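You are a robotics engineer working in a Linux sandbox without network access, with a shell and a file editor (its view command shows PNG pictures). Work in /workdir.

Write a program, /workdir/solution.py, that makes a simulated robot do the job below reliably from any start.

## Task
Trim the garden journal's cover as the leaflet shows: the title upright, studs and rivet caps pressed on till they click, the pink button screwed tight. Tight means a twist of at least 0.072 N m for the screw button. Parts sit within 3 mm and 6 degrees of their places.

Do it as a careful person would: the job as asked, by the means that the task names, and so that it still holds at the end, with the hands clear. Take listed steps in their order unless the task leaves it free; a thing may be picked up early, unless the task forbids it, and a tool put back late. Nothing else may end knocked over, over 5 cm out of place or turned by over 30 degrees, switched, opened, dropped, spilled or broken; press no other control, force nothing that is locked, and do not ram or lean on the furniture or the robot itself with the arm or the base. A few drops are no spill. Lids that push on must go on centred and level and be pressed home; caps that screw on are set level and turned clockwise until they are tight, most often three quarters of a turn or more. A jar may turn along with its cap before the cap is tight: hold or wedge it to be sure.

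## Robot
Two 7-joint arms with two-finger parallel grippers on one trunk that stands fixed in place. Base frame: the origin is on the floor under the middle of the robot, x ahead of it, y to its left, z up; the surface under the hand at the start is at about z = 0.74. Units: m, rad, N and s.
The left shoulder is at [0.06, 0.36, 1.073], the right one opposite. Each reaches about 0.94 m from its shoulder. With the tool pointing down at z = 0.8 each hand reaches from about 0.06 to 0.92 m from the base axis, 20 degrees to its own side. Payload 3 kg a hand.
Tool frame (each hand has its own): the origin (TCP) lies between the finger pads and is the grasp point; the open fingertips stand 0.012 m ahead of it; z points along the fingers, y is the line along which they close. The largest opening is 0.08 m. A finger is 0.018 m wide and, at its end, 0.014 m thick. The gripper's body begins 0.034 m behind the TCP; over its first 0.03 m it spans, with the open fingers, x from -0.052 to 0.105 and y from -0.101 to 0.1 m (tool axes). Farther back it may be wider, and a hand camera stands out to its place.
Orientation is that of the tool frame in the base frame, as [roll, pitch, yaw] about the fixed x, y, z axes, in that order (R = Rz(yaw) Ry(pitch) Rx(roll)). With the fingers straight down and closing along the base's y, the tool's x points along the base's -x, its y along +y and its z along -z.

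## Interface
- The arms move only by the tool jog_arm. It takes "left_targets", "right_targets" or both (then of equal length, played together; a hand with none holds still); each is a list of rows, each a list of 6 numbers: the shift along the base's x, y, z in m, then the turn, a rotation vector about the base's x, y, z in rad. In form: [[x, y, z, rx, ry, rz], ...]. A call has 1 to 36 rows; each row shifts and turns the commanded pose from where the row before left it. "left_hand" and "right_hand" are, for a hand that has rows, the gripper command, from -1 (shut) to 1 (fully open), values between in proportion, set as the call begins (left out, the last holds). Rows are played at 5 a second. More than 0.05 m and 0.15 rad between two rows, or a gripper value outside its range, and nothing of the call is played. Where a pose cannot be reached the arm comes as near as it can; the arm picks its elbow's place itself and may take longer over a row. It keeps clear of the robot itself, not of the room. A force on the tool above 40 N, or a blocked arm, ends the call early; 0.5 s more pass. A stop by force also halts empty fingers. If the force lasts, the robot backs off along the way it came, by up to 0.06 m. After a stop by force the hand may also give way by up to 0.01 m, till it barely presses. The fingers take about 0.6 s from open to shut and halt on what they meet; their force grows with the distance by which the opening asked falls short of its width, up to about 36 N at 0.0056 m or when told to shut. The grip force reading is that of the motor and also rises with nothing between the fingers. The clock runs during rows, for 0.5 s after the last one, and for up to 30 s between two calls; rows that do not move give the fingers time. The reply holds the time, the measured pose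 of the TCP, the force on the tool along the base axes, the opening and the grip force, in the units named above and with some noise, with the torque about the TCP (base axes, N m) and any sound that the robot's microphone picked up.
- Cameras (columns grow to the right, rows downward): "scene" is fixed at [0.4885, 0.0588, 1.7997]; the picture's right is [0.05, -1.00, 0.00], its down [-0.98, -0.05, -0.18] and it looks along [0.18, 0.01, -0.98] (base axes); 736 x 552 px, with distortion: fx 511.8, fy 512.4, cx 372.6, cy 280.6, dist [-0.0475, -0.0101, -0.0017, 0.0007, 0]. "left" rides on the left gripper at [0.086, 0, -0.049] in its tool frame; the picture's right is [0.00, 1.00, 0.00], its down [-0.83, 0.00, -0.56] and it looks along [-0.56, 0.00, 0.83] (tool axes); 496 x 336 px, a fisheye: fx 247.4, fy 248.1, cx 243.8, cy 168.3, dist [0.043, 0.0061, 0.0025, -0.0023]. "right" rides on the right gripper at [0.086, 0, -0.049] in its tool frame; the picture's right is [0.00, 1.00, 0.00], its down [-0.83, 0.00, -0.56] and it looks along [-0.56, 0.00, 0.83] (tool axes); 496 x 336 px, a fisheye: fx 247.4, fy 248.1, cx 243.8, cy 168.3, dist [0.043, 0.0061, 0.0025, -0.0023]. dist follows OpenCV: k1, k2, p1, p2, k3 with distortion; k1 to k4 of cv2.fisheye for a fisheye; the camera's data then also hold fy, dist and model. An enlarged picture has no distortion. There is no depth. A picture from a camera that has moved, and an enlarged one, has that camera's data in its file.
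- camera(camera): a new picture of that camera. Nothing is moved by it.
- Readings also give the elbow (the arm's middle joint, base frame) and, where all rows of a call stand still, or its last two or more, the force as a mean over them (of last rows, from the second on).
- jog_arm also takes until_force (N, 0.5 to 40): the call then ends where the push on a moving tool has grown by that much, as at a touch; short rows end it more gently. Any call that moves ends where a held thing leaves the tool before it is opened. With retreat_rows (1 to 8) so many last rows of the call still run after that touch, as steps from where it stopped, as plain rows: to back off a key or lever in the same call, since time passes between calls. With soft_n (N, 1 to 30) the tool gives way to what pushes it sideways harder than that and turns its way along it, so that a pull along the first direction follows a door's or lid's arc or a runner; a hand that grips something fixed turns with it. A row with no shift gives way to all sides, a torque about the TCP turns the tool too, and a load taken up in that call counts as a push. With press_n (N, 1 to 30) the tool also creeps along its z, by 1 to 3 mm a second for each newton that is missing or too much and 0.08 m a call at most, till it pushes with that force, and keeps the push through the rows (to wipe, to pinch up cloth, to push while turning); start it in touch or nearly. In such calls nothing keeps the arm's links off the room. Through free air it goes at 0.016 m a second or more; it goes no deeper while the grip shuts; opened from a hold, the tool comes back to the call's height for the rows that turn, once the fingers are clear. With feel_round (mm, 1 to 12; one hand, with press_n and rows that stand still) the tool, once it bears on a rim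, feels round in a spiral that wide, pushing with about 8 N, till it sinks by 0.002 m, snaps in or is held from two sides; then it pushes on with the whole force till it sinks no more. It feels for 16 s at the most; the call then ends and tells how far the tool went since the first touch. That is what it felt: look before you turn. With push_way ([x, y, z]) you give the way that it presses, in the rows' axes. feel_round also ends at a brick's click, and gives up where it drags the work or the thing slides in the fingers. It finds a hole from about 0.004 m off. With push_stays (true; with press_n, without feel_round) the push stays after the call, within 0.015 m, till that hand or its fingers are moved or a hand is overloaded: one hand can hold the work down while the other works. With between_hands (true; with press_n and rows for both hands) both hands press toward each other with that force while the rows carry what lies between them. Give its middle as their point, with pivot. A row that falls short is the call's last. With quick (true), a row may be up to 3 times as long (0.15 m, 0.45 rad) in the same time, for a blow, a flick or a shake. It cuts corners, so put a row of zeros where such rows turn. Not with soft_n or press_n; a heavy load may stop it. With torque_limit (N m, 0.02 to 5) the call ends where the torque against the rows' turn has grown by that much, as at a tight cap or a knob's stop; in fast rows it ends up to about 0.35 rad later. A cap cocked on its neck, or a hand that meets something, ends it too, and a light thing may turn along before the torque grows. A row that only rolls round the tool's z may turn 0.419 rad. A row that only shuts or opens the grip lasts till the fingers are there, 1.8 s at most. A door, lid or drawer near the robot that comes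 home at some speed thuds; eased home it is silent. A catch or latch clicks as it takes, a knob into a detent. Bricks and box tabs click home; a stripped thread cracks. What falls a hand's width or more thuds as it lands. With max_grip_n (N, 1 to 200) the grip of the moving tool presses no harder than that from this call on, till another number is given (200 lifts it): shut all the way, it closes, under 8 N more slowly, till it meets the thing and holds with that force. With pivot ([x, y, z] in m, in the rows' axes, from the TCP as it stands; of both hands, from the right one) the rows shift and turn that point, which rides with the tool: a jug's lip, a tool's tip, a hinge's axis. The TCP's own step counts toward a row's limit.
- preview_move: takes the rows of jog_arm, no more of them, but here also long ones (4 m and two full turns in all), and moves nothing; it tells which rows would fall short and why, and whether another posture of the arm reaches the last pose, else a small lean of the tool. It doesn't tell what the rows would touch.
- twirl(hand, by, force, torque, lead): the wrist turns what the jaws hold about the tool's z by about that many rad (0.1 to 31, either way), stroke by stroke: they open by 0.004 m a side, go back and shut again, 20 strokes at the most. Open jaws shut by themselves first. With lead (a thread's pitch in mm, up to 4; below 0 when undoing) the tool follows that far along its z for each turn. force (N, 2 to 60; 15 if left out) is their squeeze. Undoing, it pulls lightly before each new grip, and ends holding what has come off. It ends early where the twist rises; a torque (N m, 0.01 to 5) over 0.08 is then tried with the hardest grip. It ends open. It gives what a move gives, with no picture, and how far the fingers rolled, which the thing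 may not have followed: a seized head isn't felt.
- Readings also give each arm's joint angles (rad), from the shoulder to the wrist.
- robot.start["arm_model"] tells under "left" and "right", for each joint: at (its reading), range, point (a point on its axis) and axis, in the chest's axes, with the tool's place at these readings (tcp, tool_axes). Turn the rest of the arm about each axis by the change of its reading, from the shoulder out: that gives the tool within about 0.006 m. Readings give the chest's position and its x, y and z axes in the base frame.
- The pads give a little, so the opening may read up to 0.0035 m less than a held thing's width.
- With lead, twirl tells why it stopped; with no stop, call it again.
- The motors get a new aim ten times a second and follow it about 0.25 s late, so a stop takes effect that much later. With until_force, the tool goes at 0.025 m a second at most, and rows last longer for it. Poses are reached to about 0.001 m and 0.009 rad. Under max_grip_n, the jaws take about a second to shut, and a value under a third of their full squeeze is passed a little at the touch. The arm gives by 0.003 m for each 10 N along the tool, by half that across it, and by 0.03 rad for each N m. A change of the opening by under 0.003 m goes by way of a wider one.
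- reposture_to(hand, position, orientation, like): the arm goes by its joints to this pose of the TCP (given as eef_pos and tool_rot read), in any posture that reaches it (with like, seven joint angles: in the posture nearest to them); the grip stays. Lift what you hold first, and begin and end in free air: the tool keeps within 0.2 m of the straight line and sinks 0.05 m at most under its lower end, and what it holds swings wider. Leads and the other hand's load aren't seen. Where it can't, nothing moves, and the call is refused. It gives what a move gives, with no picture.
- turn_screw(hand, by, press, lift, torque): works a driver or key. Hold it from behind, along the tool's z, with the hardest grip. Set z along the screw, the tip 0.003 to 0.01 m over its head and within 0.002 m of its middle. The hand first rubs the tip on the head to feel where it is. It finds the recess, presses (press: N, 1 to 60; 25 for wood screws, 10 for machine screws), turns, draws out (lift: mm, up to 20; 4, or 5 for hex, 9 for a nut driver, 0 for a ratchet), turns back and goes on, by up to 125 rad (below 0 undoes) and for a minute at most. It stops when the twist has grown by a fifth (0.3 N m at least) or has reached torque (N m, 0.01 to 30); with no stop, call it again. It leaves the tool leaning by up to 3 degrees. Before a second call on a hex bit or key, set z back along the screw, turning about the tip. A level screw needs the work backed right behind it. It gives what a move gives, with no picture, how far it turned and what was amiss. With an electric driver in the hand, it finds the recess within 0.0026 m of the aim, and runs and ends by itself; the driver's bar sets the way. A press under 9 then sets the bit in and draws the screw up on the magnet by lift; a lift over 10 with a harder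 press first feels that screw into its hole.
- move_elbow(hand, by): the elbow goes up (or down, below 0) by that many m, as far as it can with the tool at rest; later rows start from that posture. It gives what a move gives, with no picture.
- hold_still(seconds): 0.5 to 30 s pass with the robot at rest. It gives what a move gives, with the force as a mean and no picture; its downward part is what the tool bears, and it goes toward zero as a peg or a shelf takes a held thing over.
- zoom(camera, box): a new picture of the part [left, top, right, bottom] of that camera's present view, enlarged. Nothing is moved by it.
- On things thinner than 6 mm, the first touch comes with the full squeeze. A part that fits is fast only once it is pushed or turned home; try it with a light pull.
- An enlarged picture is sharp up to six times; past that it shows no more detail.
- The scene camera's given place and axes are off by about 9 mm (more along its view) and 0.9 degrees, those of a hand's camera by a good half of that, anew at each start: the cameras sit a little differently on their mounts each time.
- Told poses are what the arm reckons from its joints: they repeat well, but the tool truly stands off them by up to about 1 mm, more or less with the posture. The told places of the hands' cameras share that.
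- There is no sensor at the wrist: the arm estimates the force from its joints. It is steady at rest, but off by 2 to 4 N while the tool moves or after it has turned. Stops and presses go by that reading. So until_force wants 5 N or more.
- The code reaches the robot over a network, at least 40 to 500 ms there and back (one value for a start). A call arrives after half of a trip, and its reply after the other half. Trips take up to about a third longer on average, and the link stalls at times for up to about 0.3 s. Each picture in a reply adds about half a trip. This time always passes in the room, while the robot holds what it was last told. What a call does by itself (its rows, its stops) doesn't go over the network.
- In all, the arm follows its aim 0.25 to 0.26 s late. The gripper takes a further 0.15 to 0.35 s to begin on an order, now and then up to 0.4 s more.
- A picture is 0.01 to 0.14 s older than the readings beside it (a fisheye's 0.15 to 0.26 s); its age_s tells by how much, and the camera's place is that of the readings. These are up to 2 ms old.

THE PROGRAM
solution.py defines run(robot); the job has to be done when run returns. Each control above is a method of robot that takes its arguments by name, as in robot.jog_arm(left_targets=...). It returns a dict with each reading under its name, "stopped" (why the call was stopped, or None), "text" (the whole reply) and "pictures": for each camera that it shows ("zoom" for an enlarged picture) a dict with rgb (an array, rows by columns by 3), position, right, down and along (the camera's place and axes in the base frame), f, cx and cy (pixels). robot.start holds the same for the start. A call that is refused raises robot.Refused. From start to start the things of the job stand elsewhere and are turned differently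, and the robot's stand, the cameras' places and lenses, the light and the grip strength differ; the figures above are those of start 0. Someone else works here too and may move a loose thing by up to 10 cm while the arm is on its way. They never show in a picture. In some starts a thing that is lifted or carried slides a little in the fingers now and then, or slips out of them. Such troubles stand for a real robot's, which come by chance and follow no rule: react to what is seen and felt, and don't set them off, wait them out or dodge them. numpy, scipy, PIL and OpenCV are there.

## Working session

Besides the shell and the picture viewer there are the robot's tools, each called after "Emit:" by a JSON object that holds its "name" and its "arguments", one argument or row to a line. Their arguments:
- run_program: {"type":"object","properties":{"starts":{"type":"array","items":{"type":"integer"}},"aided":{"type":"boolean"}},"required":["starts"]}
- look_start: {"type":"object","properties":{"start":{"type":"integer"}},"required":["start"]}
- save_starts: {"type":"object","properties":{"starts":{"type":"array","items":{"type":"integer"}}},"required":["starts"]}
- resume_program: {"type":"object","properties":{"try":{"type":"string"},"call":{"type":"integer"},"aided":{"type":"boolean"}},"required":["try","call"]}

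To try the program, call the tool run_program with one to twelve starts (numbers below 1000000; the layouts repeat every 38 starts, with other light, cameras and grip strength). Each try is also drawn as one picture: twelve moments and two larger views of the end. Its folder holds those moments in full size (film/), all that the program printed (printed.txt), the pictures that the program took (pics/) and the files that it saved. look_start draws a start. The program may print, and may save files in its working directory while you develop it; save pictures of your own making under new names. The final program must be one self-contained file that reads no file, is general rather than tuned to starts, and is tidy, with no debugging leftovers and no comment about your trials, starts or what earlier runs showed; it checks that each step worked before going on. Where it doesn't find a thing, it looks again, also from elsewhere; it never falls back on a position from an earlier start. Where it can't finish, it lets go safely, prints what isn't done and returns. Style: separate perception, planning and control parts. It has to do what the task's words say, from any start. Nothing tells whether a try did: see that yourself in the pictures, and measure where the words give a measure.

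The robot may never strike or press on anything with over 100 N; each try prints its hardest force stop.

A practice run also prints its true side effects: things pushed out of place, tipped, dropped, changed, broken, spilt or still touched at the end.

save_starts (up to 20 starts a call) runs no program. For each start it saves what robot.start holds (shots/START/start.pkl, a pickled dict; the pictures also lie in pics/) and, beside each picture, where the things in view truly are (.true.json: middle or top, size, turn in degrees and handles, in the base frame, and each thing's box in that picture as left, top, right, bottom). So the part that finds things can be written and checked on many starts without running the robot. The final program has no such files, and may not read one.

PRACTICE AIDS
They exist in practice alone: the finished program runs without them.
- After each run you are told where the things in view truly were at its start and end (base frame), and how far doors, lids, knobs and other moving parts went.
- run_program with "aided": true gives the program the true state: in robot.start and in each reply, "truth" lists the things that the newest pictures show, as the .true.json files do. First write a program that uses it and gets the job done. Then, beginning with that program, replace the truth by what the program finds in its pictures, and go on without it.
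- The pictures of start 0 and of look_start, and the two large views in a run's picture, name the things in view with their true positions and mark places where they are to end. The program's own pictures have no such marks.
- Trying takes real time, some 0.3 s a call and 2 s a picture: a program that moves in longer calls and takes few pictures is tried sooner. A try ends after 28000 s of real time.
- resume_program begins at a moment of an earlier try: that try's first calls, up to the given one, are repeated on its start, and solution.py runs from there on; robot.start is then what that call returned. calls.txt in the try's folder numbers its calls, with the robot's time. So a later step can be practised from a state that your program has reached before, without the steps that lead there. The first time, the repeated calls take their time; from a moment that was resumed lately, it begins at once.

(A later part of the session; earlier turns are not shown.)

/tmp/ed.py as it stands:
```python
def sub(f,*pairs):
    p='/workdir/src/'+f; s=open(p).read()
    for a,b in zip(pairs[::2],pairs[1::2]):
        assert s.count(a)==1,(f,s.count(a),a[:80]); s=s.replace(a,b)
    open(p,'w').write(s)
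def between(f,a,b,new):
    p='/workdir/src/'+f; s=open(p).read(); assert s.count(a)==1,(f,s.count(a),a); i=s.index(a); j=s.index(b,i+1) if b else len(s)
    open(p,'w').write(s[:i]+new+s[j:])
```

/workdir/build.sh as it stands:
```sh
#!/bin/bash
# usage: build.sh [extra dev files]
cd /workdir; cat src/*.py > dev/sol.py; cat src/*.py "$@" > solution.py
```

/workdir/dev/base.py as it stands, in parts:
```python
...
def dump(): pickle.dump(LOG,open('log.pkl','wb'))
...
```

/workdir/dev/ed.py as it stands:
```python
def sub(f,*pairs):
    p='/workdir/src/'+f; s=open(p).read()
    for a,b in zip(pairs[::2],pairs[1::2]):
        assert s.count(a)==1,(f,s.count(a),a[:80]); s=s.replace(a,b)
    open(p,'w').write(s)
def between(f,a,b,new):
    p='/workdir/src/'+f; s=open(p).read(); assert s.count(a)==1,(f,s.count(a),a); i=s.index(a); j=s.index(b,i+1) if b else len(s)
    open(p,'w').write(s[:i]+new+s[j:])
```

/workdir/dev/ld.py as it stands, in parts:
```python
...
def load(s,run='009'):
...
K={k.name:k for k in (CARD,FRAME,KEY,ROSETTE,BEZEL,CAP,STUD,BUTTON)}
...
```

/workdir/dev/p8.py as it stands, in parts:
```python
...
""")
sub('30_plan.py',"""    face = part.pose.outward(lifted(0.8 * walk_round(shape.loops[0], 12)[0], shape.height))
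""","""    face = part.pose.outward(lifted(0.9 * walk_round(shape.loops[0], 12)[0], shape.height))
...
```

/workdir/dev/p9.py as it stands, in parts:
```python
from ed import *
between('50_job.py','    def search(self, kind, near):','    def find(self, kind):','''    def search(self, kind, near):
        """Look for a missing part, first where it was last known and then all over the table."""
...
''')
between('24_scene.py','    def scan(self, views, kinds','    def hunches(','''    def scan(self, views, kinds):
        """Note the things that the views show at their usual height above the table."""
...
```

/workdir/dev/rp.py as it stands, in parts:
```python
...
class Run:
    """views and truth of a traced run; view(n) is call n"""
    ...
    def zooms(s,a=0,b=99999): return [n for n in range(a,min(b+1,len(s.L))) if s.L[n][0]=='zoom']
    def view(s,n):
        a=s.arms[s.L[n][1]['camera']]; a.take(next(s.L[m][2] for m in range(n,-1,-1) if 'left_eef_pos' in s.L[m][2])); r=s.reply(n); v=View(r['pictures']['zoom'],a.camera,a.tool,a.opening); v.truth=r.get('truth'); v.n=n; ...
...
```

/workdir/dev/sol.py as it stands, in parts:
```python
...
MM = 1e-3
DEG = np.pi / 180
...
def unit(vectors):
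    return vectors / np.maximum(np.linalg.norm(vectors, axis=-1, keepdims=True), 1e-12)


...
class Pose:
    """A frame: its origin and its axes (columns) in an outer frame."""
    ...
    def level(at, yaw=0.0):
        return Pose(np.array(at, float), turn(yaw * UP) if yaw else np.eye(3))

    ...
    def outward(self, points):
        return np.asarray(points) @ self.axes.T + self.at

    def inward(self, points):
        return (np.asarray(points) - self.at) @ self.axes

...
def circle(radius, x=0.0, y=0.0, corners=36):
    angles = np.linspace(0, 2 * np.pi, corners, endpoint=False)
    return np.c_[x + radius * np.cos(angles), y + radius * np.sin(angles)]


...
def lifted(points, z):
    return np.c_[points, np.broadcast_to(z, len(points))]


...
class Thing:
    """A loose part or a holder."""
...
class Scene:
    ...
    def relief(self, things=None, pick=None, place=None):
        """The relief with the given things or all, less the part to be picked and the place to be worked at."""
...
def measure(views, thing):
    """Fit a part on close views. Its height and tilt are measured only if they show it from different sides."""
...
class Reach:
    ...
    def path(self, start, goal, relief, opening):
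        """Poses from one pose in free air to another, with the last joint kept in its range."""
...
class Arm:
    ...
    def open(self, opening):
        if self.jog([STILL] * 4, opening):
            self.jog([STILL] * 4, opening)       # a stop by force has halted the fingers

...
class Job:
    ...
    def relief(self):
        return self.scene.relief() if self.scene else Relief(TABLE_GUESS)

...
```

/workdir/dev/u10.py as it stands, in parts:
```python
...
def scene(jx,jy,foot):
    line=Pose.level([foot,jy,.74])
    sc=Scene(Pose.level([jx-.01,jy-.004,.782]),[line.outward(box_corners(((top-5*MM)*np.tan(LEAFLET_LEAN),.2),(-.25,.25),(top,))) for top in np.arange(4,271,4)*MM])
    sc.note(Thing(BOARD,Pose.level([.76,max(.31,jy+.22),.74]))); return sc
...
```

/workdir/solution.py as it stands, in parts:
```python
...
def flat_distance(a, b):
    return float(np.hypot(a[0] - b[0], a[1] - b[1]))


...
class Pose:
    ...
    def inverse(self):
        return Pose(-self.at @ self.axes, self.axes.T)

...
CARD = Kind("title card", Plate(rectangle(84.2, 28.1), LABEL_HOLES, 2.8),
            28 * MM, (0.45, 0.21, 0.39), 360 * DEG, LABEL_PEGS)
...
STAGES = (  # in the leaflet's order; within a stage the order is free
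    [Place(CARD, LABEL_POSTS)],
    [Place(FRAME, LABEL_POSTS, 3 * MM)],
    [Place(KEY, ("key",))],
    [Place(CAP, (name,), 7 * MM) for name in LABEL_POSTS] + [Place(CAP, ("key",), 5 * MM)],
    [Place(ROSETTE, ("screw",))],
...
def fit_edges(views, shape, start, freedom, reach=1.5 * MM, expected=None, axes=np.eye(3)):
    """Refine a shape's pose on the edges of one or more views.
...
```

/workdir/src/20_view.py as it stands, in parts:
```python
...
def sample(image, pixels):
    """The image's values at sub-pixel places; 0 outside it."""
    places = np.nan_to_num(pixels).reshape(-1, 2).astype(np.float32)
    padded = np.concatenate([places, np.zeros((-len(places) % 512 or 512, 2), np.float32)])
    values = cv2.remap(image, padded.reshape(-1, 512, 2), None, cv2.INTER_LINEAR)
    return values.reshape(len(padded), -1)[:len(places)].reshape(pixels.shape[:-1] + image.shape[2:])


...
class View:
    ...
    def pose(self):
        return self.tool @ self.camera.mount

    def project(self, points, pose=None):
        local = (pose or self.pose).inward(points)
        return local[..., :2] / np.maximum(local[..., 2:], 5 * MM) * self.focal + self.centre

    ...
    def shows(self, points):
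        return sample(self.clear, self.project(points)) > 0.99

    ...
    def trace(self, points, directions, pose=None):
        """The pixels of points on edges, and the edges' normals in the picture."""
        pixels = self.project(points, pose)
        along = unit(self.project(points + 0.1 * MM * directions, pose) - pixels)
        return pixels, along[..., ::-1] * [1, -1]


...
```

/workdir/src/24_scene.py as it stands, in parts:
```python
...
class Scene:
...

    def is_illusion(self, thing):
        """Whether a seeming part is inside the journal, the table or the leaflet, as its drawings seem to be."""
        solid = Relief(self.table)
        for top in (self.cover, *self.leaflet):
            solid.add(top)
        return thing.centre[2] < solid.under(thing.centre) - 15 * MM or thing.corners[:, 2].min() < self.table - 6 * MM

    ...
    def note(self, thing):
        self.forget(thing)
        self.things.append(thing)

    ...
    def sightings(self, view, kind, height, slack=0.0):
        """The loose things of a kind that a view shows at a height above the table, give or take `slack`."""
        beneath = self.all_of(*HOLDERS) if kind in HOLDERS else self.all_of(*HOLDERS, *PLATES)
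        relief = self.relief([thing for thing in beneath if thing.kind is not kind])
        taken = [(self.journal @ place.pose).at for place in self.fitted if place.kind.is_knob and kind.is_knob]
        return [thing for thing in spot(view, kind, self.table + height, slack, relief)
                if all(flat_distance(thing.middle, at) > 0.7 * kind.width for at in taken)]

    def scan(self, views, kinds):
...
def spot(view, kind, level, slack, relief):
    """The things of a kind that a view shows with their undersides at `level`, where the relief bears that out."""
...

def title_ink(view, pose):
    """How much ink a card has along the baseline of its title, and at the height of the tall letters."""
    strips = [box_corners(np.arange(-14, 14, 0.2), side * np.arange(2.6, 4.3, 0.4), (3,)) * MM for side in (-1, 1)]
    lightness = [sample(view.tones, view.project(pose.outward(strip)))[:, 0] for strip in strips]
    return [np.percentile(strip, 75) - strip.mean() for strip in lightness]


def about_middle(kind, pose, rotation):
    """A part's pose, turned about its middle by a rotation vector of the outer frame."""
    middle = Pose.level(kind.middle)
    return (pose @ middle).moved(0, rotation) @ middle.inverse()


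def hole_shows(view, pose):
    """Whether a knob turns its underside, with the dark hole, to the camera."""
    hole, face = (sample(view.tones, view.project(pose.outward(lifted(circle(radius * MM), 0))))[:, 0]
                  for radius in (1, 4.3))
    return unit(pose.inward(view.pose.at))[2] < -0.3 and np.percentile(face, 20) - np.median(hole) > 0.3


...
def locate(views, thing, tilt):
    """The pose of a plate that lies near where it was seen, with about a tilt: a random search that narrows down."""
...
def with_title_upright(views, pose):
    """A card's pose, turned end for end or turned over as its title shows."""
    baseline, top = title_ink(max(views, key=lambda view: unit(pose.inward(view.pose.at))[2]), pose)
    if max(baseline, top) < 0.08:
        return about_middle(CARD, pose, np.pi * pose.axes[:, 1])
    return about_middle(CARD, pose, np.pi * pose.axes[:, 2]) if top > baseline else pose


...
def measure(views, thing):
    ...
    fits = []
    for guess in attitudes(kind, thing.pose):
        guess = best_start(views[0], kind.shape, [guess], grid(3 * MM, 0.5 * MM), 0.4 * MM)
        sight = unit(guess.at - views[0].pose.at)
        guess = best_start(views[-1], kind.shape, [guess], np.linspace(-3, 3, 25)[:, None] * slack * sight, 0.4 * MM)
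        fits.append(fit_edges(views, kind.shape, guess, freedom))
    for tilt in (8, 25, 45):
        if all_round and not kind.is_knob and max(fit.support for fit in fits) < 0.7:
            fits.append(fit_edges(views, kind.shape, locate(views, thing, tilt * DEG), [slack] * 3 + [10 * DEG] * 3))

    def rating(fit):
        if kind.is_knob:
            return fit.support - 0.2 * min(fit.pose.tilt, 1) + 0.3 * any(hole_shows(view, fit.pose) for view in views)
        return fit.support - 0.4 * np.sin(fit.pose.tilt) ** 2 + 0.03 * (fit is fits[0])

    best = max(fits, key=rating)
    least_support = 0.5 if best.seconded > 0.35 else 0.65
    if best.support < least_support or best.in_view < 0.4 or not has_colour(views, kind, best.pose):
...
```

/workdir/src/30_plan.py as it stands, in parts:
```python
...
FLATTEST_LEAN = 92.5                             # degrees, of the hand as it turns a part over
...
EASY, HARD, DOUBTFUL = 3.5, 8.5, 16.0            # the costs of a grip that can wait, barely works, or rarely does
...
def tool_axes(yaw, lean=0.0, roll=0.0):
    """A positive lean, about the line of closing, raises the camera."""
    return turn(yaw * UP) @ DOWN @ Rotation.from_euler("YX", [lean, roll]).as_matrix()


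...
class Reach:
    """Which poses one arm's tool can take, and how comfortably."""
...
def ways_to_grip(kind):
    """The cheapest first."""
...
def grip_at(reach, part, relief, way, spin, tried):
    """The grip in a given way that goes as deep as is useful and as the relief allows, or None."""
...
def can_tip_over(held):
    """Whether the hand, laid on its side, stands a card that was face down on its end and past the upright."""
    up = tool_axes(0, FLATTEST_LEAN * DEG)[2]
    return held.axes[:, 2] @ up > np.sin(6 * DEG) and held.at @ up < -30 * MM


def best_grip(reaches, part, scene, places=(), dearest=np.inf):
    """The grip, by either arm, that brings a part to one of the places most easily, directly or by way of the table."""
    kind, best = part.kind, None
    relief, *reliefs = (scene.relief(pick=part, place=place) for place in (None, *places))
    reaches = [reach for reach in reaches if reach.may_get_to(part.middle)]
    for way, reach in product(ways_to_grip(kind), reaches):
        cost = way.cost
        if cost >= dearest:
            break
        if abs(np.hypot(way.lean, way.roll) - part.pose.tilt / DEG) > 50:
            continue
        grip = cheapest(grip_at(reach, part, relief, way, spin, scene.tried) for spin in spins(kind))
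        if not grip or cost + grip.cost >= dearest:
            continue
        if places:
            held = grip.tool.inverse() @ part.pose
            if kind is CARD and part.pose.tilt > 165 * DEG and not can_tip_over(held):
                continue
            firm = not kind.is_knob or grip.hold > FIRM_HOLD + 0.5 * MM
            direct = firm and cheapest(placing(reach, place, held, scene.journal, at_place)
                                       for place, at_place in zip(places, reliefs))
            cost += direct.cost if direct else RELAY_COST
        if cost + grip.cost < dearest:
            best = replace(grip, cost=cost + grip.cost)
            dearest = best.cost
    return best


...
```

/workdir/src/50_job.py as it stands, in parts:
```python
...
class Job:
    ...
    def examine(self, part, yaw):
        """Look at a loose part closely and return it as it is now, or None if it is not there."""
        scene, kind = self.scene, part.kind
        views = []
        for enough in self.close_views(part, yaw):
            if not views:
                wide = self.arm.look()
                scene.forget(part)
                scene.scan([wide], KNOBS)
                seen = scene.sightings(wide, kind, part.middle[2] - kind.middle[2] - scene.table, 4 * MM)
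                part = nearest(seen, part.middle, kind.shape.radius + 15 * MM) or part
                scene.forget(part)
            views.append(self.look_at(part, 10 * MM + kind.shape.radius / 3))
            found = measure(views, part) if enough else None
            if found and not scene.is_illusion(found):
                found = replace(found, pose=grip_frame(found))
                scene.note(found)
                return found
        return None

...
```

```bash
cd /workdir; T(){ grep -vE "> use|feel_to|journal P|> examine|changed by as much" runs/$1/trace.txt | awk -v a=$2 -v b=$3 '$1>=a && $1<=b' | sed 's/  */ /g' | cut -c1-125; }; grep -A12 "SKIPPED" runs/037_start98/trace.txt | head -0; grep -E "SKIPPED|press|snap" runs/037_start98/trace.txt | sed 's/  */ /g' | cut -c1-110; echo; T 037_start50 66 240 | grep -E "draw|pick"; echo; n=$(grep INJECT runs/037_start96/trace.txt | tail -1 | awk '{print $1}'); T 037_start96 $n $((n+50))
```

```text
168 436 SKIPPED PRESS
169 438 ! heard: snap
191 486 ! heard: snap
191 486 press [right 12] -> None @[627.3 21. 801.3] F[-4.8, -1.7, 12.7] 
215 541 ! heard: snap
215 541 press [left 12] -> None @[738.6 31.5 802.8] F[-3.7, 3.7, 12.8] 
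402 1181 SKIPPED PRESS
422 1229 ! heard: snap
422 1229 press [right 12] -> None @[774. -59.2 796.6] F[-4.7, -5.8, 12.5] 
465 1327 ! heard: snap
465 1327 press [right 12] -> None @[605.9 50.4 796.5] F[-4.6, -1.8, 12.1] 
487 1381 ! heard: snap
487 1381 press [left 12] -> None @[773.3 50.3 796. ] F[-4.9, 4.0, 13.0] 
489 1386 > press_from_above [corner stud (head, spine side)]
496 1401 press [left 25] -> None @[774. 48.5 806.3] F[-8.0, 4.0, 24.1] 
498 1405 > press_from_above [corner stud (foot, spine side)]
503 1416 press [left 25] -> None @[605. 49.6 806.2] F[-11.5, 6.4, 25.5] 
506 1425 > press_from_above [corner stud (head, open side)]
511 1440 press [right 25] -> None @[776.1 -57.2 806.3] F[-8.5, -5.2, 24.8] 
513 1443 > press_from_above [corner stud (foot, open side)]
518 1455 ! heard: snap
518 1455 press [right 25] -> None @[606.8 -58.2 806.3] F[-9.3, -4.8, 26.0] 

 76 206 > draw_out [<card P[640.7 278.1 750.5] y-52.9 t180.0 s0.85> P[666.9 250.4 762.5] y130.0 t180.0]
 80 227 draw_along [left] -> None @[690.5 226.9 763.1] F[-0.9, 1.6, 6.9] 
 94 261 > draw_out [<card P[663.3 257.3 750.8] y-53.5 t180.0 s0.80> P[637.3 285.2 762.8] y-150.0 t180.0]
100 282 draw_along [left] -> None @[622.6 316.4 763.2] F[-0.1, -1.9, 6.5] 
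114 320 > draw_out [<card P[649.7 287.2 750.9] y-53.5 t180.0 s0.76> P[637.3 325.1 762.9] y-160.0 t180.0]
118 336 draw_along [left] -> None @[630.6 343.1 763.1] F[0.4, -1.8, 4.9] 
132 375 > draw_out [<card P[643.5 305.3 750.4] y-53.3 t180.0 s0.72> P[669.5 277.5 762.4] y130.0 t180.0]
136 396 draw_along [left] -> None @[692.8 254.5 763.2] F[-1.6, 1.9, 7.0] 
150 432 > draw_out [<card P[665.7 285.1 750.7] y-54.1 t180.0 s0.76> P[653.7 323.2 762.7] y180.0 t180.0]
155 450 draw_along [left] -> None @[648.2 340.3 763.1] F[1.6, -3.1, 7.3] 
170 491 > draw_out [<card P[660.2 302.8 750.4] y-53.7 t180.0 s0.64> P[657.9 327.2 762.4] y50.0 t180.0]
176 519 draw_along [left] -> None @[644.2 340.9 762.9] F[1.7, -3.6, 7.4] 
190 561 > draw_out [<card P[650.9 314.4 750.4] y-53.0 t180.0 s0.60> P[668.6 312. 762.4] y130.0 t180.0]
196 586 draw_along [left] -> None @[676.1 304.7 762.8] F[-1.6, 1.6, 7.3] 
210 625 > draw_out [<card P[657.2 308.6 750.7] y-53.2 t180.0 s0.64> P[631.1 336.4 762.7] y70.0 t180.0]
214 647 draw_along [left] -> None @[626.2 341.5 763. ] F[2.9, -2.5, 8.1] 
230 698 > draw_out [<card P[652.3 313.8 750.7] y-53.0 t180.0 s0.59> P[659.8 324.8 762.7] y130.0 t180.0]
236 723 draw_along [left] -> None @[667.1 317.4 763.1] F[-2.4, 2.6, 7.8] 

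426 1118 > line_up [corner stud (head, spine side) <grip c0.0 P[775.9 152.9 797.1] y80.2 t175.1 o30>]
426 1118 INJECT corner stud [] [772.9 127.8 839.2]
427 1124 SETBACK DROPPED corner stud
430 1126 LANDED (array([ 650., -242., 746.]), 45.0, 172)
430 1126 > search [corner stud]
439 1147 measure -> <stud P[775.9 46.3 786. ] y-0.8 t36.9 s0.57> ERR [1.5 0.7 2.8] yaw 0.0 tilt 37/0
444 1162 measure -> <stud P[775.3 43.4 781.9] y-0.4 t1.6 s0.89> ERR [ 1.2 1.4 -0.1] yaw 0.0 tilt 2/0
444 1162 > pick [None]
444 1162 SETBACK no hand can grip the corner stud
452 1190 measure -> <stud P[774.9 43.5 782.7] y-1.0 t1.0 s0.96> ERR [0.9 1.4 0.7] yaw -0.0 tilt 1/0
452 1190 > pick [None]
452 1190 SETBACK no hand can grip the corner stud
460 1217 measure -> <stud P[775.4 43.4 781.7] y-0.1 t1.3 s0.90> ERR [ 1.3 1.5 -0.3] yaw 0.0 tilt 1/0
460 1217 > pick [None]
460 1217 SETBACK no hand can grip the corner stud
468 1243 measure -> <stud P[775.2 43.2 782.3] y-0.5 t1.5 s0.89> ERR [1.1 1.1 0.3] yaw 0.0 tilt 2/0
468 1243 > pick [None]
468 1243 SETBACK no hand can grip the corner stud
476 1269 measure -> <stud P[775.2 43.5 782.3] y-0.1 t2.9 s0.91> ERR [1.2 1.1 0.3] yaw 0.0 tilt 3/0
476 1269 > pick [None]
476 1269 SETBACK no hand can grip the corner stud
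```

```bash
cd /workdir; T(){ grep -vE "> use|feel_to|journal P|> examine|changed by as much" runs/$1/trace.txt | awk -v a=$2 -v b=$3 '$1>=a && $1<=b' | sed 's/  */ /g' | cut -c1-125; }; T 037_start58 90 290 | grep -v "None $"; echo; n=$(grep "INJECT key" runs/037_start63/trace.txt | tail -1 | awk '{print $1}'); T 037_start63 $n $((n+260)) | grep -v "None $"
```

```text
 90 209 measure -> <charm P[818.3 -54.9 756.9] y-93.6 t0.5 s0.89> ERR [-0.2 0.8 0.3] yaw 0.4 tilt 1/0
 90 209 > pick [<grip c6.5 P[819.5 -52.8 765.7] y-118.6 t165.0 o35>]
 97 225 > line_up [key charm (key) <grip c1.7 P[628.2 123.5 797.1] y-115.4 t165.0 o31>]
 97 225 INJECT key charm [] [628. 123.8 838.8]
 98 230 SETBACK DROPPED key charm
101 233 LANDED (array([719., -12., 747.]), -105.0, 7)
101 233 > search [key charm]
117 287 measure -> <charm P[763.1 98. 756.4] y-167.2 t51.9 s0.70> ERR [ 30.5 106.5 30.7] yaw -62.2 tilt 52/7
125 323 SETBACK the part is not where it was seen
128 336 > search [key charm]
165 471 measure -> <charm P[889.2 199.6 755.9] y-90.8 t49.1 s0.61> ERR [171.8 186.3 11.7] yaw 14.2 tilt 49/7
172 496 measure -> <charm P[900.3 182.5 768.3] y-35.5 t46.2 s0.65> ERR [198. 183.5 5.4] yaw 69.5 tilt 46/7
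172 496 SETBACK the part is not where it was seen
175 507 > search [key charm]
191 564 measure -> <charm P[881.9 278.9 765. ] y-62.2 t51.0 s0.64> ERR [175.2 271.4 7.1] yaw 42.8 tilt 51/7
229 715 measure -> <charm P[725.3 13.2 747.6] y-105.0 t7.4 s0.88> ERR [-0.3 0.5 -0.1] yaw 0.0 tilt 7/7
234 731 measure -> <charm P[725.2 13.2 747.9] y-105.1 t7.2 s0.91> ERR [-0.3 0.5 0.2] yaw -0.1 tilt 7/7
234 731 > draw_out [<charm P[725.2 13.2 747.9] y-105.1 t7.2 s0.91> P[707.9 -31.8 759. ] y100.0 t180.0]
238 750 draw_along [left] -> None @[674.6 -31.9 759.9] F[2.0, -1.0, 6.8] 
240 754 > search [key charm]
248 772 measure -> <charm P[710.3 5.3 746.5] y-135.7 t6.1 s0.88> ERR [0.1 0.4 0.4] yaw 0.3 tilt 6/8
253 785 measure -> <charm P[710.3 5.3 746.6] y-135.6 t7.1 s0.93> ERR [0.2 0.3 0.4] yaw 0.4 tilt 7/8
253 785 > draw_out [<charm P[710.3 5.3 746.6] y-135.6 t7.1 s0.93> P[669.3 -32.4 758. ] y100.0 t180.0]
257 805 draw_along [left] -> None @[634.3 -33.1 757.3] F[2.5, 0.6, 8.5] 
259 810 > search [key charm]
266 825 measure -> <charm P[675.5 4.5 739.4] y-136.1 t0.7 s0.93> ERR [ 0.1 0.9 -0.2] yaw -0.1 tilt 1/0
271 837 measure -> <charm P[674.9 4.2 740.1] y-136.3 t0.6 s0.92> ERR [-0.5 0.7 0.7] yaw -0.3 tilt 1/0
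271 837 > draw_out [<charm P[674.9 4.3 740.1] y-136.3 t0.0 s0.92> P[633.4 -32.5 757.1] y100.0 t180.0]
275 856 draw_along [left] -> None @[611.1 -56.9 757. ] F[1.1, 2.3, 5.9] 
277 860 > search [key charm]
284 874 measure -> <charm P[653. -20.2 740.2] y-136.8 t0.7 s0.94> ERR [0.5 0.4 0.7] yaw 0.2 tilt 1/0
289 885 measure -> <charm P[652.8 -20.7 739.3] y-136.8 t0.5 s0.90> ERR [ 0.3 -0.1 0. ] yaw 0.2 tilt 0/0
289 885 > pick [<grip c2.9 P[649.7 -23.6 752.2] y43.2 t177.5 o35>]

163 388 > line_up [key charm (key) <grip c1.3 P[626.5 69.9 795. ] y-89.9 t179.6 o31>]
163 388 INJECT key charm [] [626.4 70.8 838.6]
164 394 SETBACK DROPPED key charm
167 397 LANDED (array([684., -54., 764.]), -90.0, 37)
167 397 > search [key charm]
176 424 measure -> <charm P[746.9 44.9 798.8] y176.3 t57.2 s0.57> ERR [47. 99.8 14.8] yaw -93.7 tilt 57/37
184 459 SETBACK the part is not where it was seen
187 471 > search [key charm]
222 590 measure -> <charm P[860.2 167. 796.1] y104.0 t54.8 s0.88> ERR [172.4 244.3 41.6] yaw -166.0 tilt 55/37
229 610 SETBACK the part is not where it was seen
232 622 > search [key charm]
248 679 measure -> <charm P[920.3 256.3 842.8] y-68.6 t38.9 s0.64> ERR [246.8 287.6 73.4] yaw 21.4 tilt 39/37
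255 708 SETBACK the part is not where it was seen
258 717 > search [key charm]
274 766 measure -> <charm P[897.6 314.3 746.8] y-79.3 t77.4 s0.53> ERR [214.6 350. 0.5] yaw 10.7 tilt 77/37
281 794 SETBACK the part is not where it was seen
284 807 > search [key charm]
293 832 measure -> <charm P[916. 303.9 850.5] y-38.0 t34.8 s0.77> ERR [250. 344.4 74.5] yaw 52.0 tilt 35/37
300 861 SETBACK the part is not where it was seen
303 873 > search [key charm]
370 1064 measure -> <charm P[683.8 -31.9 776.5] y-90.2 t36.5 s0.84> ERR [-0.3 0.2 -0.6] yaw -0.2 tilt 37/37
375 1074 measure -> <charm P[683.6 -31.8 776.6] y-90.0 t36.7 s0.91> ERR [-0.4 0.4 -0.6] yaw -0.0 tilt 37/37
375 1074 > pick [<grip c2.4 P[683.6 -36.5 789.6] y-90.0 t143.3 o35>]
382 1091 > line_up [key charm (key) <grip c0.2 P[626.5 73.9 794.8] y-89.7 t179.9 o31>]
386 1095 measure_in_hand -> P[ 3.7 0. 12.3] y0.3 t179.8 ERR [0. 0.3 0.1] yaw -0.0 tilt 0/1
394 1110 measure -> <charm P[626.5 70.8 781.6] y-89.9 t0.3 s0.85> ERR [-0.4 0.4 0.1] yaw 0.1 tilt 0/0
399 1121 measure -> <cap P[ 820.6 -122.8 738.8] y0.1 t1.1 s0.75> ERR [-0.5 0.2 -0.7] yaw -0.0 tilt 1/0
399 1121 > pick [<grip c1.6 P[ 819.6 -123.1 753.9] y-160.0 t175.0 o26>]
406 1138 > line_up [rivet cap (label, open side) <grip c0.0 P[738.7 10.5 804.5] y-110.0 t174.7 o22>]
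410 1143 measure_in_hand -> P[ 0.3 -0. 14.9] y-160.0 t172.9 ERR [-0. 1.3 -1.1] yaw -0.0 tilt 2/0
412 1147 SKIPPED PRESS
420 1164 measure -> <cap P[498.1 92.5 740.4] y-0.3 t0.6 s0.99> ERR [ 0.1 -0.5 0.9] yaw 0.0 tilt 1/0
420 1164 > pick [<grip c0.0 P[498.1 92.5 754.7] y100.0 t180.0 o26>]
```

```bash
cd /workdir/dev; sed -n '/^class View/,/^class Fit/p' ../src/20_view.py; cat > x5.py <<'E'
from rp import *
import re
out=[]
KK={k.name.split()[-1]:k for k in K.values()}
names=sorted(os.path.basename(d) for d in glob.glob('/workdir/runs/03[567]_*'))
for name in names[int(sys.argv[1])::2]:
    R=Run(name); L=open(R.dir+'/trace.txt').read().split('\n'); ex=None
    for l in L:
        m=re.match(r'\s*(\d+).*> examine \[<(\w+) P\[(.*?)\] y(\S+) t(\S+) ',l)
        if m: ex=m; continue
        if '> line_up' in l or 'screw_tight' in l or 'press_from' in l: ex=None
        m=re.match(r'\s*(\d+).* measure +-> <(\w+) P\[(.*?)\] y(\S+) t(\S+) s([\d.]+)>',l)
        if not m or not ex: continue
        kind=KK[m[2]]
        if kind.is_knob and float(m[5])<8 and float(m[6])>.75: continue
        z=R.zooms(int(ex[1])+1,int(m[1]))[1:]
        if not 0<len(z)<4: continue
        V=[R.view(n) for n in z]
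        g=Thing(kind,Pose.level(np.array(ex[3].split(),float)*MM,float(ex[4])*DEG))
        r=measure(V,g)
        if not r: continue
        T=[t for n in range(int(m[1]),int(ex[1]),-1) for t in (R.L[n][2].get('truth') or []) if t['name']==kind.name]
        err=min([np.linalg.norm(t['centre']-r.centre) for t in T],default=1)
        s=kind.shape
        outside=lifted(circle(s.radius+3*MM),s.face_height) if kind.is_knob else 2*lifted(s.rim,s.height/2)-s.inside
        a,b=r.pose.outward(s.inside),r.pose.outward(outside)
        ok=[v.shows(a)&v.shows(b) for v in V]
        ci=np.concatenate([sample(v.colour,v.project(a))[o] for v,o in zip(V,ok)]); co=np.concatenate([sample(v.colour,v.project(b))[o] for v,o in zip(V,ok)])
        out.append((name,int(m[1]),kind.name,err,r.score,r.pose.at,r.pose.axes,ci,co))
    pickle.dump(out,open(f'/tmp/fp{sys.argv[1]}.pkl','wb'))
E
(OMP_NUM_THREADS=1 timeout 570 python3 x5.py 0 & OMP_NUM_THREADS=1 timeout 570 python3 x5.py 1; wait) 2>&1 | tail
```

```text
class View:
    """An enlarged picture of a hand's camera, with the tool's pose and opening at that time."""

    def __init__(self, picture, camera, tool, opening, screens=()):
        self.rgb = picture["rgb"]
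        self.focal = picture["f"]
        self.centre = np.array([picture["cx"], picture["cy"]])
        self.camera, self.tool, self.opening, self.screens = camera, tool, opening, screens
        self._clear, self._slopes = {}, {}

    @property
    def pose(self):
        return self.tool @ self.camera.mount

    def project(self, points, pose=None):
        local = (pose or self.pose).inward(points)
        return local[..., :2] / np.maximum(local[..., 2:], 5 * MM) * self.focal + self.centre

    def on_plane(self, pixels, z):
        """Where the rays of these pixels meet the level plane at height z."""
        pose = self.pose
        rays = lifted((np.atleast_2d(pixels) - self.centre) / self.focal, 1) @ pose.axes.T
        return pose.at + rays * (z - pose.at[2]) / np.minimum(rays[:, 2:], -1e-3)

    def scale_at(self, point):
        """Pixels per metre at a point."""
        return self.focal / max(self.pose.inward(point)[2], 0.02)

    @cached_property
    def tones(self):
        return tones_of(self.rgb)

    @property
    def colour(self):
        """The tones relative to the table's, which takes out the camera's colour cast."""
        return blur(self.tones, 0.8) - self.camera.table_tones

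    @property
    def clear(self):
        """1 where the picture shows the room, 0 where the hand or a screen (a solid in the tool frame) hides it."""
        if self.camera.mount not in self._clear:
            hidden = np.zeros(self.rgb.shape[:2], np.uint8)
            body = box_corners((-28, 28), (-102, 102), (-33, -60)) * MM
            for piece in [*finger_pieces(self.opening), body, *self.screens]:
                corners = self.project(piece, self.camera.mount)
                cv2.fillConvexPoly(hidden, cv2.convexHull(np.round(corners).astype(np.int32)), 1)
            hidden[[0, -1]] = hidden[:, [0, -1]] = 1
            margin = 2 * int(1.5 + self.focal / 250) + 1
            self._clear = {self.camera.mount: 1 - cv2.dilate(hidden, np.ones((margin, margin))).astype(np.float32)}
        return self._clear[self.camera.mount]

    def shows(self, points):
        return sample(self.clear, self.project(points)) > 0.99

    def slopes(self, sigma):
        """How the tones change to the right and downward, scaled to the height of a step."""
        sigma = round(sigma, 1)
        if sigma not in self._slopes:
            smooth = blur(self.tones * np.float32([0.7, 1.6, 1.2]), sigma) * np.float32(2.5 * np.hypot(sigma, 1.0))
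            self._slopes = {sigma: [cv2.Sobel(smooth, cv2.CV_32F, dx, 1 - dx, scale=1 / 8) for dx in (1, 0)]}
        return self._slopes[sigma]

    def trace(self, points, directions, pose=None):
        """The pixels of points on edges, and the edges' normals in the picture."""
        pixels = self.project(points, pose)
        along = unit(self.project(points + 0.1 * MM * directions, pose) - pixels)
        return pixels, along[..., ::-1] * [1, -1]


def edge_strength(slopes, pixels, normals):
    """The step in tone across an edge, less any step along it."""
    right, down = (sample(slope, pixels) for slope in slopes)
    nx, ny = normals[..., :1].astype(np.float32), normals[..., 1:].astype(np.float32)
    across = np.linalg.norm(right * nx + down * ny, axis=-1)
    return np.maximum(across - np.linalg.norm(down * nx - right * ny, axis=-1), 0)


def nearest_edges(slopes, pixels, normals, reach):
    """For each pixel, how far along its normal the likeliest edge lies, and that edge's strength."""
    offsets = np.linspace(-reach, reach, 2 * int(min(2 * reach, 20)) + 1)
    strength = edge_strength(slopes, pixels[:, None] + offsets[:, None] * normals[:, None], normals[:, None])
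    before, here, after = strength[:, :-2], strength[:, 1:-1], strength[:, 2:]
    peaks = np.where((here > before) & (here >= after), here, 0)
    best = np.argmax(np.sqrt(peaks) * np.exp(-(offsets[1:-1] / reach) ** 2), axis=1)
    before, here, after, peak = (v[np.arange(len(best)), best] for v in (before, here, after, peaks))
    fraction = np.clip(0.5 * (after - before) / np.maximum(2 * here - before - after, 1e-6), -0.5, 0.5)
    return offsets[best + 1] + fraction * (offsets[1] - offsets[0]), peak


# ---------------------------------------------------------------- fitting a shape's edges

FAINT_EDGE = 0.05


@dataclass
class Fit:
```

```bash
cd /workdir/dev; cat > x6.py <<'E'
from rp import *
out=sum([pickle.load(open(f'/tmp/fp{i}.pkl','rb')) for i in (0,1)],[])
print(len(out),len({o[0] for o in out}))
W=np.array([0.7,1.6,1.2])
rows=[]
for name,n,kind,err,sc,at,ax,ci,co in out:
    d=(ci-co)*W; c=np.linalg.norm(np.median(d,axis=0))
    off=(co-K[kind].colour)/[1.3,.18,.35]; to=np.exp(-.5*(off**2).sum(1))
    rows.append((err>.008,c,name,n,kind,round(err*1e3),round(sc,2),(at*1e3).round(),round(Pose(at,ax).tilt/DEG),np.median(d,axis=0),round(np.mean(to>.7),2)))
for r in sorted([r for r in rows if r[0]],key=lambda r:r[1]): print('F',round(r[1],2),*r[2:])
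for r in sorted([r for r in rows if not r[0]],key=lambda r:r[1])[:16]: print('T',round(r[1],2),*r[2:])
print()
for r in sorted([r for r in rows if not r[0] and 'key' in r[4]],key=lambda r:-r[-1])[:6]: print('T',round(r[1],2),*r[2:])
E
python3 x6.py
```

```text
313 25
F 0.0 037_start58 165 key charm 256 0.55 [877. 158. 771.] 48 [ 0.  0. -0.] 1.0
F 0.0 036_start60 147 key charm 208 0.62 [591. -11. 759.] 64 [-0. -0. -0.] 0.9
F 0.0 037_start63 222 key charm 294 0.9 [858. 157. 800.] 55 [-0. -0.  0.] 1.0
F 0.0 036_start58 143 key charm 99 0.54 [727.  93. 746.] 63 [ 0. -0. -0.] 0.94
F 0.0 037_start58 117 key charm 117 0.55 [760.  99. 760.] 52 [ 0. -0. -0.] 1.0
F 0.0 037_start58 191 key charm 299 0.52 [886. 222. 761.] 51 [-0.  0. -0.] 1.0
F 0.0 036_start60 235 key charm 178 0.52 [726.   6. 793.] 59 [ 0. -0. -0.] 0.94
F 0.0 036_start60 184 key charm 216 0.5 [578.  -7. 782.] 55 [-0. -0.  0.] 0.69
F 0.0 037_start63 293 key charm 435 0.68 [912. 309. 854.] 35 [0. 0. 0.] 1.0
F 0.0 036_start60 164 key charm 210 0.53 [591. -12. 762.] 58 [-0.  0.  0.] 0.69
F 0.0 037_start63 274 key charm 412 0.67 [901. 275. 760.] 75 [ 0. -0. -0.] 1.0
F 0.0 036_start60 204 key charm 220 0.51 [584.  -2. 773.] 57 [-0.  0. -0.] 0.69
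F 0.0 036_start60 174 key charm 220 0.58 [576.  -4. 786.] 57 [-0.  0.  0.] 0.7
F 0.0 036_start60 154 key charm 204 0.55 [576. -23. 786.] 58 [-0. -0.  0.] 0.72
T 0.02 036_start58 308 copper bezel 1 0.97 [561. 227. 753.] 18 [0.   0.02 0.01] 0.52
T 0.02 035_start24 277 copper bezel 0 0.9 [592. 284. 746.] 22 [-0.    0.02  0.01] 0.5
T 0.02 036_start58 313 copper bezel 0 0.93 [561. 227. 753.] 18 [-0.    0.02  0.01] 0.44
T 0.1 035_start24 227 lace rosette 1 0.94 [639. 252. 746.] 13 [0.1  0.   0.02] 0.63
T 0.15 037_start63 63 title card 1 0.96 [703. 215. 746.] 24 [0.13 0.04 0.07] 0.78
T 0.16 035_start25 61 title card 0 0.83 [702. 212. 746.] 23 [0.11 0.05 0.1 ] 0.73
T 0.22 036_start58 155 key charm 1 0.79 [720.  19. 777.] 37 [0.21 0.06 0.05] 0.5
T 0.28 037_start63 370 key charm 1 0.84 [684. -32. 777.] 37 [0.24 0.09 0.09] 0.31
T 0.28 035_start20 224 key charm 1 0.57 [700.   5. 741.] 1 [0.15 0.16 0.18] 0.27
T 0.32 035_start20 188 key charm 1 0.74 [700.   5. 740.] 0 [0.15 0.18 0.21] 0.23
T 0.33 035_start20 287 key charm 1 0.77 [700.   4. 740.] 1 [0.17 0.19 0.21] 0.23
T 0.33 035_start20 206 key charm 1 0.75 [700.   5. 740.] 1 [0.14 0.2  0.22] 0.22
T 0.33 035_start20 262 key charm 1 0.75 [700.   4. 740.] 1 [0.16 0.19 0.22] 0.24
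T 0.33 035_start20 244 key charm 1 0.75 [700.   5. 740.] 1 [0.15 0.19 0.22] 0.21
T 0.34 035_start25 56 title card 1 0.75 [702. 212. 745.] 23 [0.31 0.07 0.12] 0.66
T 0.34 035_start20 309 key charm 1 0.78 [700.   4. 740.] 1 [0.17 0.19 0.22] 0.22

T 0.22 036_start58 155 key charm 1 0.79 [720.  19. 777.] 37 [0.21 0.06 0.05] 0.5
T 0.58 036_start59 133 key charm 1 0.81 [681. -50. 782.] 1 [ 0.57  0.13 -0.06] 0.31
T 0.28 037_start63 370 key charm 1 0.84 [684. -32. 777.] 37 [0.24 0.09 0.09] 0.31
T 0.42 035_start12 142 key charm 0 0.8 [ 675. -138.  740.] 1 [0.23 0.24 0.26] 0.3
T 0.46 036_start48 129 key charm 1 0.82 [ 654. -102.  756.] 1 [ 0.18 -0.24 -0.34] 0.3
T 0.43 035_start12 125 key charm 1 0.86 [ 748. -244.  757.] 1 [ 0.23 -0.21 -0.3 ] 0.28
```

```bash
cd /workdir/dev; cat > x6.py <<'E'
from rp import *
import re
out=sum([pickle.load(open(f'/tmp/fp{i}.pkl','rb')) for i in (0,1)],[])
W=np.array([0.7,1.6,1.2])
rows=[]; R=None; last=None
for name,n,kind,err,sc,at,ax,ci,co in out:
    p=Pose(at,ax)
    if K[kind].is_knob or np.sin(p.tilt)<.2: continue
    if name!=last: R=Run(name); last=name
    ex=max(int(l.split()[0]) for l in open(R.dir+'/trace.txt') if '> examine' in l and int(l.split()[0])<n)
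    V=[R.view(m) for m in R.zooms(ex+1,n)[1:]]
    print('F' if err>.008 else 'T',name,n,kind,round(p.tilt/DEG),round(np.median(np.linalg.norm((ci-co)*W,axis=1)),2),np.array([unit(p.inward(v.pose.at))[2] for v in V]))
E
python3 x6.py | sort
```

```text
F 036_start58 143 key charm 63 0.01 [-0.01  0.22  0.01]
F 036_start60 147 key charm 64 0.03 [-0.24  0.04]
F 036_start60 154 key charm 58 0.03 [ 0.05  0.54 -0.03]
F 036_start60 164 key charm 58 0.03 [ 0.03  0.44 -0.03]
F 036_start60 174 key charm 57 0.03 [ 0.06  0.5  -0.02]
F 036_start60 184 key charm 55 0.03 [0.09 0.53 0.03]
F 036_start60 204 key charm 57 0.03 [ 0.05  0.48 -0.02]
F 036_start60 235 key charm 59 0.02 [-0.01  0.31 -0.01]
F 037_start58 117 key charm 52 0.01 [0.01 0.01]
F 037_start58 165 key charm 48 0.01 [0.03 0.07]
F 037_start58 191 key charm 51 0.01 [0.03 0.06]
F 037_start63 222 key charm 55 0.01 [0.03 0.03]
F 037_start63 274 key charm 75 0.02 [0.02 0.06]
F 037_start63 293 key charm 35 0.02 [0.02 0.04]
T 035_start18 82 title card 31 0.63 [0.5  0.39]
T 035_start18 87 title card 31 0.8 [1.   0.89]
T 035_start24 222 lace rosette 13 0.76 [0.82 0.91]
T 035_start24 227 lace rosette 13 0.19 [0.69 0.73]
T 035_start24 272 copper bezel 22 0.88 [0.8  0.95]
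T 035_start24 277 copper bezel 22 0.36 [0.57 0.63]
T 035_start25 101 title card 13 0.86 [0.75 0.86]
T 035_start25 106 title card 14 0.86 [0.66 0.71]
T 035_start25 56 title card 23 0.42 [0.58 0.65]
T 035_start25 61 title card 23 0.19 [0.54 0.61]
T 036_start48 56 title card 16 0.43 [0.63 0.74]
T 036_start48 61 title card 16 0.58 [0.7  0.64]
T 036_start57 63 title card 24 0.69 [0.82 0.61]
T 036_start57 68 title card 24 0.88 [0.98 0.93]
T 036_start58 155 key charm 37 0.29 [0.57 0.85]
T 036_start58 161 key charm 38 0.72 [0.99 0.92]
T 036_start58 308 copper bezel 18 0.27 [0.63 0.73]
T 036_start58 313 copper bezel 18 0.32 [0.62 0.68]
T 036_start59 82 label frame 28 1.11 [0.73 0.96]
T 036_start59 87 label frame 28 1.18 [0.99 0.9 ]
T 037_start63 370 key charm 37 0.44 [0.77 0.97]
T 037_start63 375 key charm 37 0.55 [0.99 0.9 ]
T 037_start63 58 title card 24 0.45 [0.57 0.65]
T 037_start63 63 title card 24 0.22 [0.54 0.61]
```

```bash
cd /workdir/dev; cat > x2.py <<'E'
from ed import *
sub('24_scene.py',
'''            fits.append(fit_edges(views, kind.shape, locate(views, thing, tilt * DEG), [slack] * 3 + [10 * DEG] * 3))
''','''            fit = fit_edges(views, kind.shape, locate(views, thing, tilt * DEG), [slack] * 3 + [10 * DEG] * 3)
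            if np.median([abs(facing(view, fit.pose)) for view in views]) > 0.2:      # edge-on, it matches any line
                fits.append(fit)
''',
'''def title_ink(view, pose):''','''def facing(view, pose):
    """1 where a view sees a part squarely from above, -1 from below, 0 from the side."""
    return unit(pose.inward(view.pose.at))[2]


def title_ink(view, pose):''',
'''return unit(pose.inward(view.pose.at))[2] < -0.3 and''','''return facing(view, pose) < -0.3 and''',
'''key=lambda view: unit(pose.inward(view.pose.at))[2]), pose)''','''key=lambda view: facing(view, pose)), pose)''',
'''        taken = [(self.journal @ place.pose).at for place in self.fitted if place.kind.is_knob and kind.is_knob]
        return [thing for thing in spot(view, kind, self.table + height, slack, relief)
                if all(flat_distance(thing.middle, at) > 0.7 * kind.width for at in taken)]
''','''        return [thing for thing in spot(view, kind, self.table + height, slack, relief) if not self.is_fitted(thing)]
''',
'''    def is_illusion(self, thing):''','''    def is_fitted(self, thing):
        """Whether a seemingly loose knob is one of those that are in their places."""
        taken = [(self.journal @ place.pose).at for place in self.fitted if place.kind.is_knob]
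        return thing.kind.is_knob and any(flat_distance(thing.middle, at) < 0.7 * thing.kind.width for at in taken)

    def is_illusion(self, thing):''')
sub('50_job.py','if found and not scene.is_illusion(found):','if found and not scene.is_illusion(found) and not scene.is_fitted(found):')
sub('30_plan.py','''            if kind is CARD and part.pose.tilt > 165 * DEG and not can_tip_over(held):
                continue
''','''            if kind is CARD and part.pose.tilt > 165 * DEG and not can_tip_over(held):
                cost += DOUBTFUL                 # it only gets to a roomier spot
''')
E
python3 x2.py; cd ..; ./build.sh; awk 'length>120' solution.py; cd dev; cat > x3.py <<'E'
from rp import *
things,pegs,j,leaf,sh=pickle.load(open('/tmp/s50.pkl','rb'))
reaches=[Reach(s) for s in sh]
for at,yaw in (((645.6,278.7,748),-53),((663.3,257.3,748),-53.5),((625,305,748),-53),((520,0,740),-53),((520,0,740),20),((500,-20,740),90)):
    sc=Scene(Pose(*j),leaf,[Thing(K[n],Pose(a,x)) for n,a,x in things],{K[n]:v for n,v in pegs.items()})
    p=Pose.level(np.array(at)*MM,yaw*DEG); card=Thing(CARD,about_middle(CARD,p,np.pi*p.axes[:,0])); sc.note(card)
    t=time.time(); g=best_grip(reaches,card,sc,STAGES[0])
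    print(at,g and (round(g.cost,1),g.tool.at*1e3,round(g.tool.tilt/DEG),can_tip_over(g.tool.inverse()@card.pose)),round(time.time()-t,1))
E
python3 x3.py
```

```text
(645.6, 278.7, 748) None 3.4
(663.3, 257.3, 748) (np.float64(50.6), array([677.87, 237.61, 761.24]), 175, np.False_) 3.2
(625, 305, 748) (np.float64(51.9), array([603.33, 333.75, 760.5 ]), 180, np.False_) 2.2
(520, 0, 740) (np.float64(49.9), array([509.17,  14.38, 752.5 ]), 180, np.False_) 4.3
(520, 0, 740) (np.float64(48.0), array([520. ,   0. , 752.5]), 180, np.False_) 4.4
(500, -20, 740) (np.float64(49.9), array([500. ,  -2. , 752.5]), 180, np.False_) 4.3
```

```bash
cd /workdir/dev; cat >> x3.py <<'E'
sol.DOUBTFUL=1000
g=best_grip(reaches,card,sc,STAGES[0]); h=g.tool.inverse()@card.pose
print(round(g.cost,1),g.tool.at*1e3,round(g.tool.tilt/DEG),can_tip_over(h),g.hold)
E
python3 x3.py | tail -1; cat flip.py; grep -h "card P.* t1[67]" -A3 ../runs/0{28,29,30,31,35,36}_*/trace.txt | grep "pick" | cut -c1-100; grep -l "card P.* t1[67][0-9]" ../runs/*/trace.txt
```

```text
1033.9 [500.   -2.  752.5] 180 False 0.0023000000000000017


# ---- dev: the card is taken for face down at first, so that it gets turned over twice
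_wtu=with_title_upright; _FL={'done':False}
def with_title_upright(views,pose):
    pose=_wtu(views,pose)
    return pose if _FL['done'] else about_middle(CARD,pose,np.pi*pose.axes[:,1])
_sd=Job.set_down
def _sd2(self):
    k=self.load.kind; _sd(self); _FL['done']|=k is CARD
Job.set_down=_sd2
_pk=Job.pick
def _pk2(self,part,grip):
    if part.kind is CARD and not _FL.get('table'):
        _FL['table']=True; part=replace(part,pose=about_middle(CARD,part.pose,np.pi*part.pose.axes[:,1])); self.scene.note(part)
        _pk(self,part,best_grip(self.reaches,part,self.scene)); _sd(self); raise Setback('dev: card now on the table')
    _pk(self,part,grip)
Job.pick=_pk2
_do=Job.draw_out
Job.draw_out=lambda self,part:_do(self,part) if _FL.get('table') else _pk2(self,part,None)
Job.bring_nearer=lambda self:True
STAGES=STAGES[:2]
 40   114 > pick [<grip c0.1 P[811.9 305.2 765. ] y88.8 t179.5 o42>]
 64   181 > pick [<grip c31.6 P[484.7  27.9 753.3] y-80.1 t175.4 o42>]
 87   249 > pick [<grip c31.7 P[431.7  88.6 753.5] y119.9 t175.3 o42>]
 40   120 > pick [<grip c0.0 P[726.  339.4 763.7] y101.9 t179.8 o42>]
 64   189 > pick [<grip c32.1 P[485.    7.9 753.5] y-79.7 t175.2 o42>]
 85   251 > pick [<grip c33.2 P[453.3  88.8 754.2] y119.6 t175.2 o34>]
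 40   114 > pick [<grip c5.2 P[863.1 437.6 764.7] y98.2 t172.6 o42>]
 92   252 > pick [<grip c30.5 P[815.2 337.7 761. ] y102.8 t175.0 o42>]
106   286 > pick [<grip c32.9 P[815.5 338.  761. ] y102.6 t175.0 o42>]
120   318 > pick [<grip c35.1 P[816.3 337.9 761. ] y102.5 t175.0 o42>]
132   348 > pick [<grip c37.8 P[816.4 337.8 761. ] y102.5 t175.0 o42>]
145   377 > pick [<grip c41.4 P[817.5 337.1 761. ] y102.4 t175.0 o42>]
157   410 > pick [<grip c41.7 P[815.6 346.1 761. ] y102.4 t175.0 o42>]
 78   236 > pick [<grip c3.8 P[775.6 232.3 765.8] y76.8 t162.8 o42>]
 61   177 > pick [<grip c3.5 P[782.4 312.3 760.8] y90.9 t166.5 o42>]
../runs/015_start14/trace.txt
../runs/027_start82/trace.txt
../runs/028_start0/trace.txt
../runs/028_start5/trace.txt
../runs/028_start6/trace.txt
../runs/029_start0/trace.txt
../runs/031_start44/trace.txt
../runs/036_start50/trace.txt
../runs/037_start50/trace.txt
```

```bash
cd /workdir/dev; cat > x7.py <<'E'
from rp import *
things,pegs,j,leaf,sh=pickle.load(open('/tmp/s50.pkl','rb'))
reaches=[Reach(s) for s in sh]
sc=Scene(Pose(*j),leaf,[Thing(K[n],Pose(a,x)) for n,a,x in things],{K[n]:v for n,v in pegs.items()})
p=Pose.level([.5,-.02,sc.table],90*DEG); card=Thing(CARD,about_middle(CARD,p,np.pi*p.axes[:,0])); sc.note(card)
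rel=sc.relief(pick=card); sol.LEAST_HOLD=1*MM
for w in ways_to_grip(CARD):
    if w.along==36 and w.roll==0 and abs(w.lean)>165:
        g=grip_at(reaches[0],card,rel,w,0,[])
        if g:
            h=g.tool.inverse()@card.pose; up=tool_axes(0,FLATTEST_LEAN*DEG)[2]
            if h.at@up<0 and h.axes[:,2]@up>.1: print(w.lean,w.across,'hold',round(g.hold*1e3,2),'below',round(h.at@up*1e3,1))
E
python3 x7.py; python3 - <<'E'
from ed import *
sub('30_plan.py','held.at @ up < -30 * MM','held.at @ up < -27 * MM')
E
cd ..; ./build.sh; cd dev; python3 x3.py | head -6
```

```text
175 0 hold 1.56 below -34.8
170 4 hold 1.63 below -29.8
175 -4 hold 1.22 below -38.8
175 4 hold 1.91 below -30.9
175 7 hold 2.17 below -27.9
(645.6, 278.7, 748) None 2.7
(663.3, 257.3, 748) (np.float64(50.6), array([677.87, 237.61, 761.24]), 175, np.False_) 2.2
(625, 305, 748) (np.float64(51.9), array([603.33, 333.75, 760.5 ]), 180, np.False_) 2.4
(520, 0, 740) (np.float64(36.6), array([502.24,  23.56, 753.24]), 175, np.True_) 4.5
(520, 0, 740) (np.float64(48.0), array([520. ,   0. , 752.5]), 180, np.False_) 4.9
(500, -20, 740) (np.float64(36.6), array([500.  ,   9.51, 753.24]), 175, np.True_) 4.9
```

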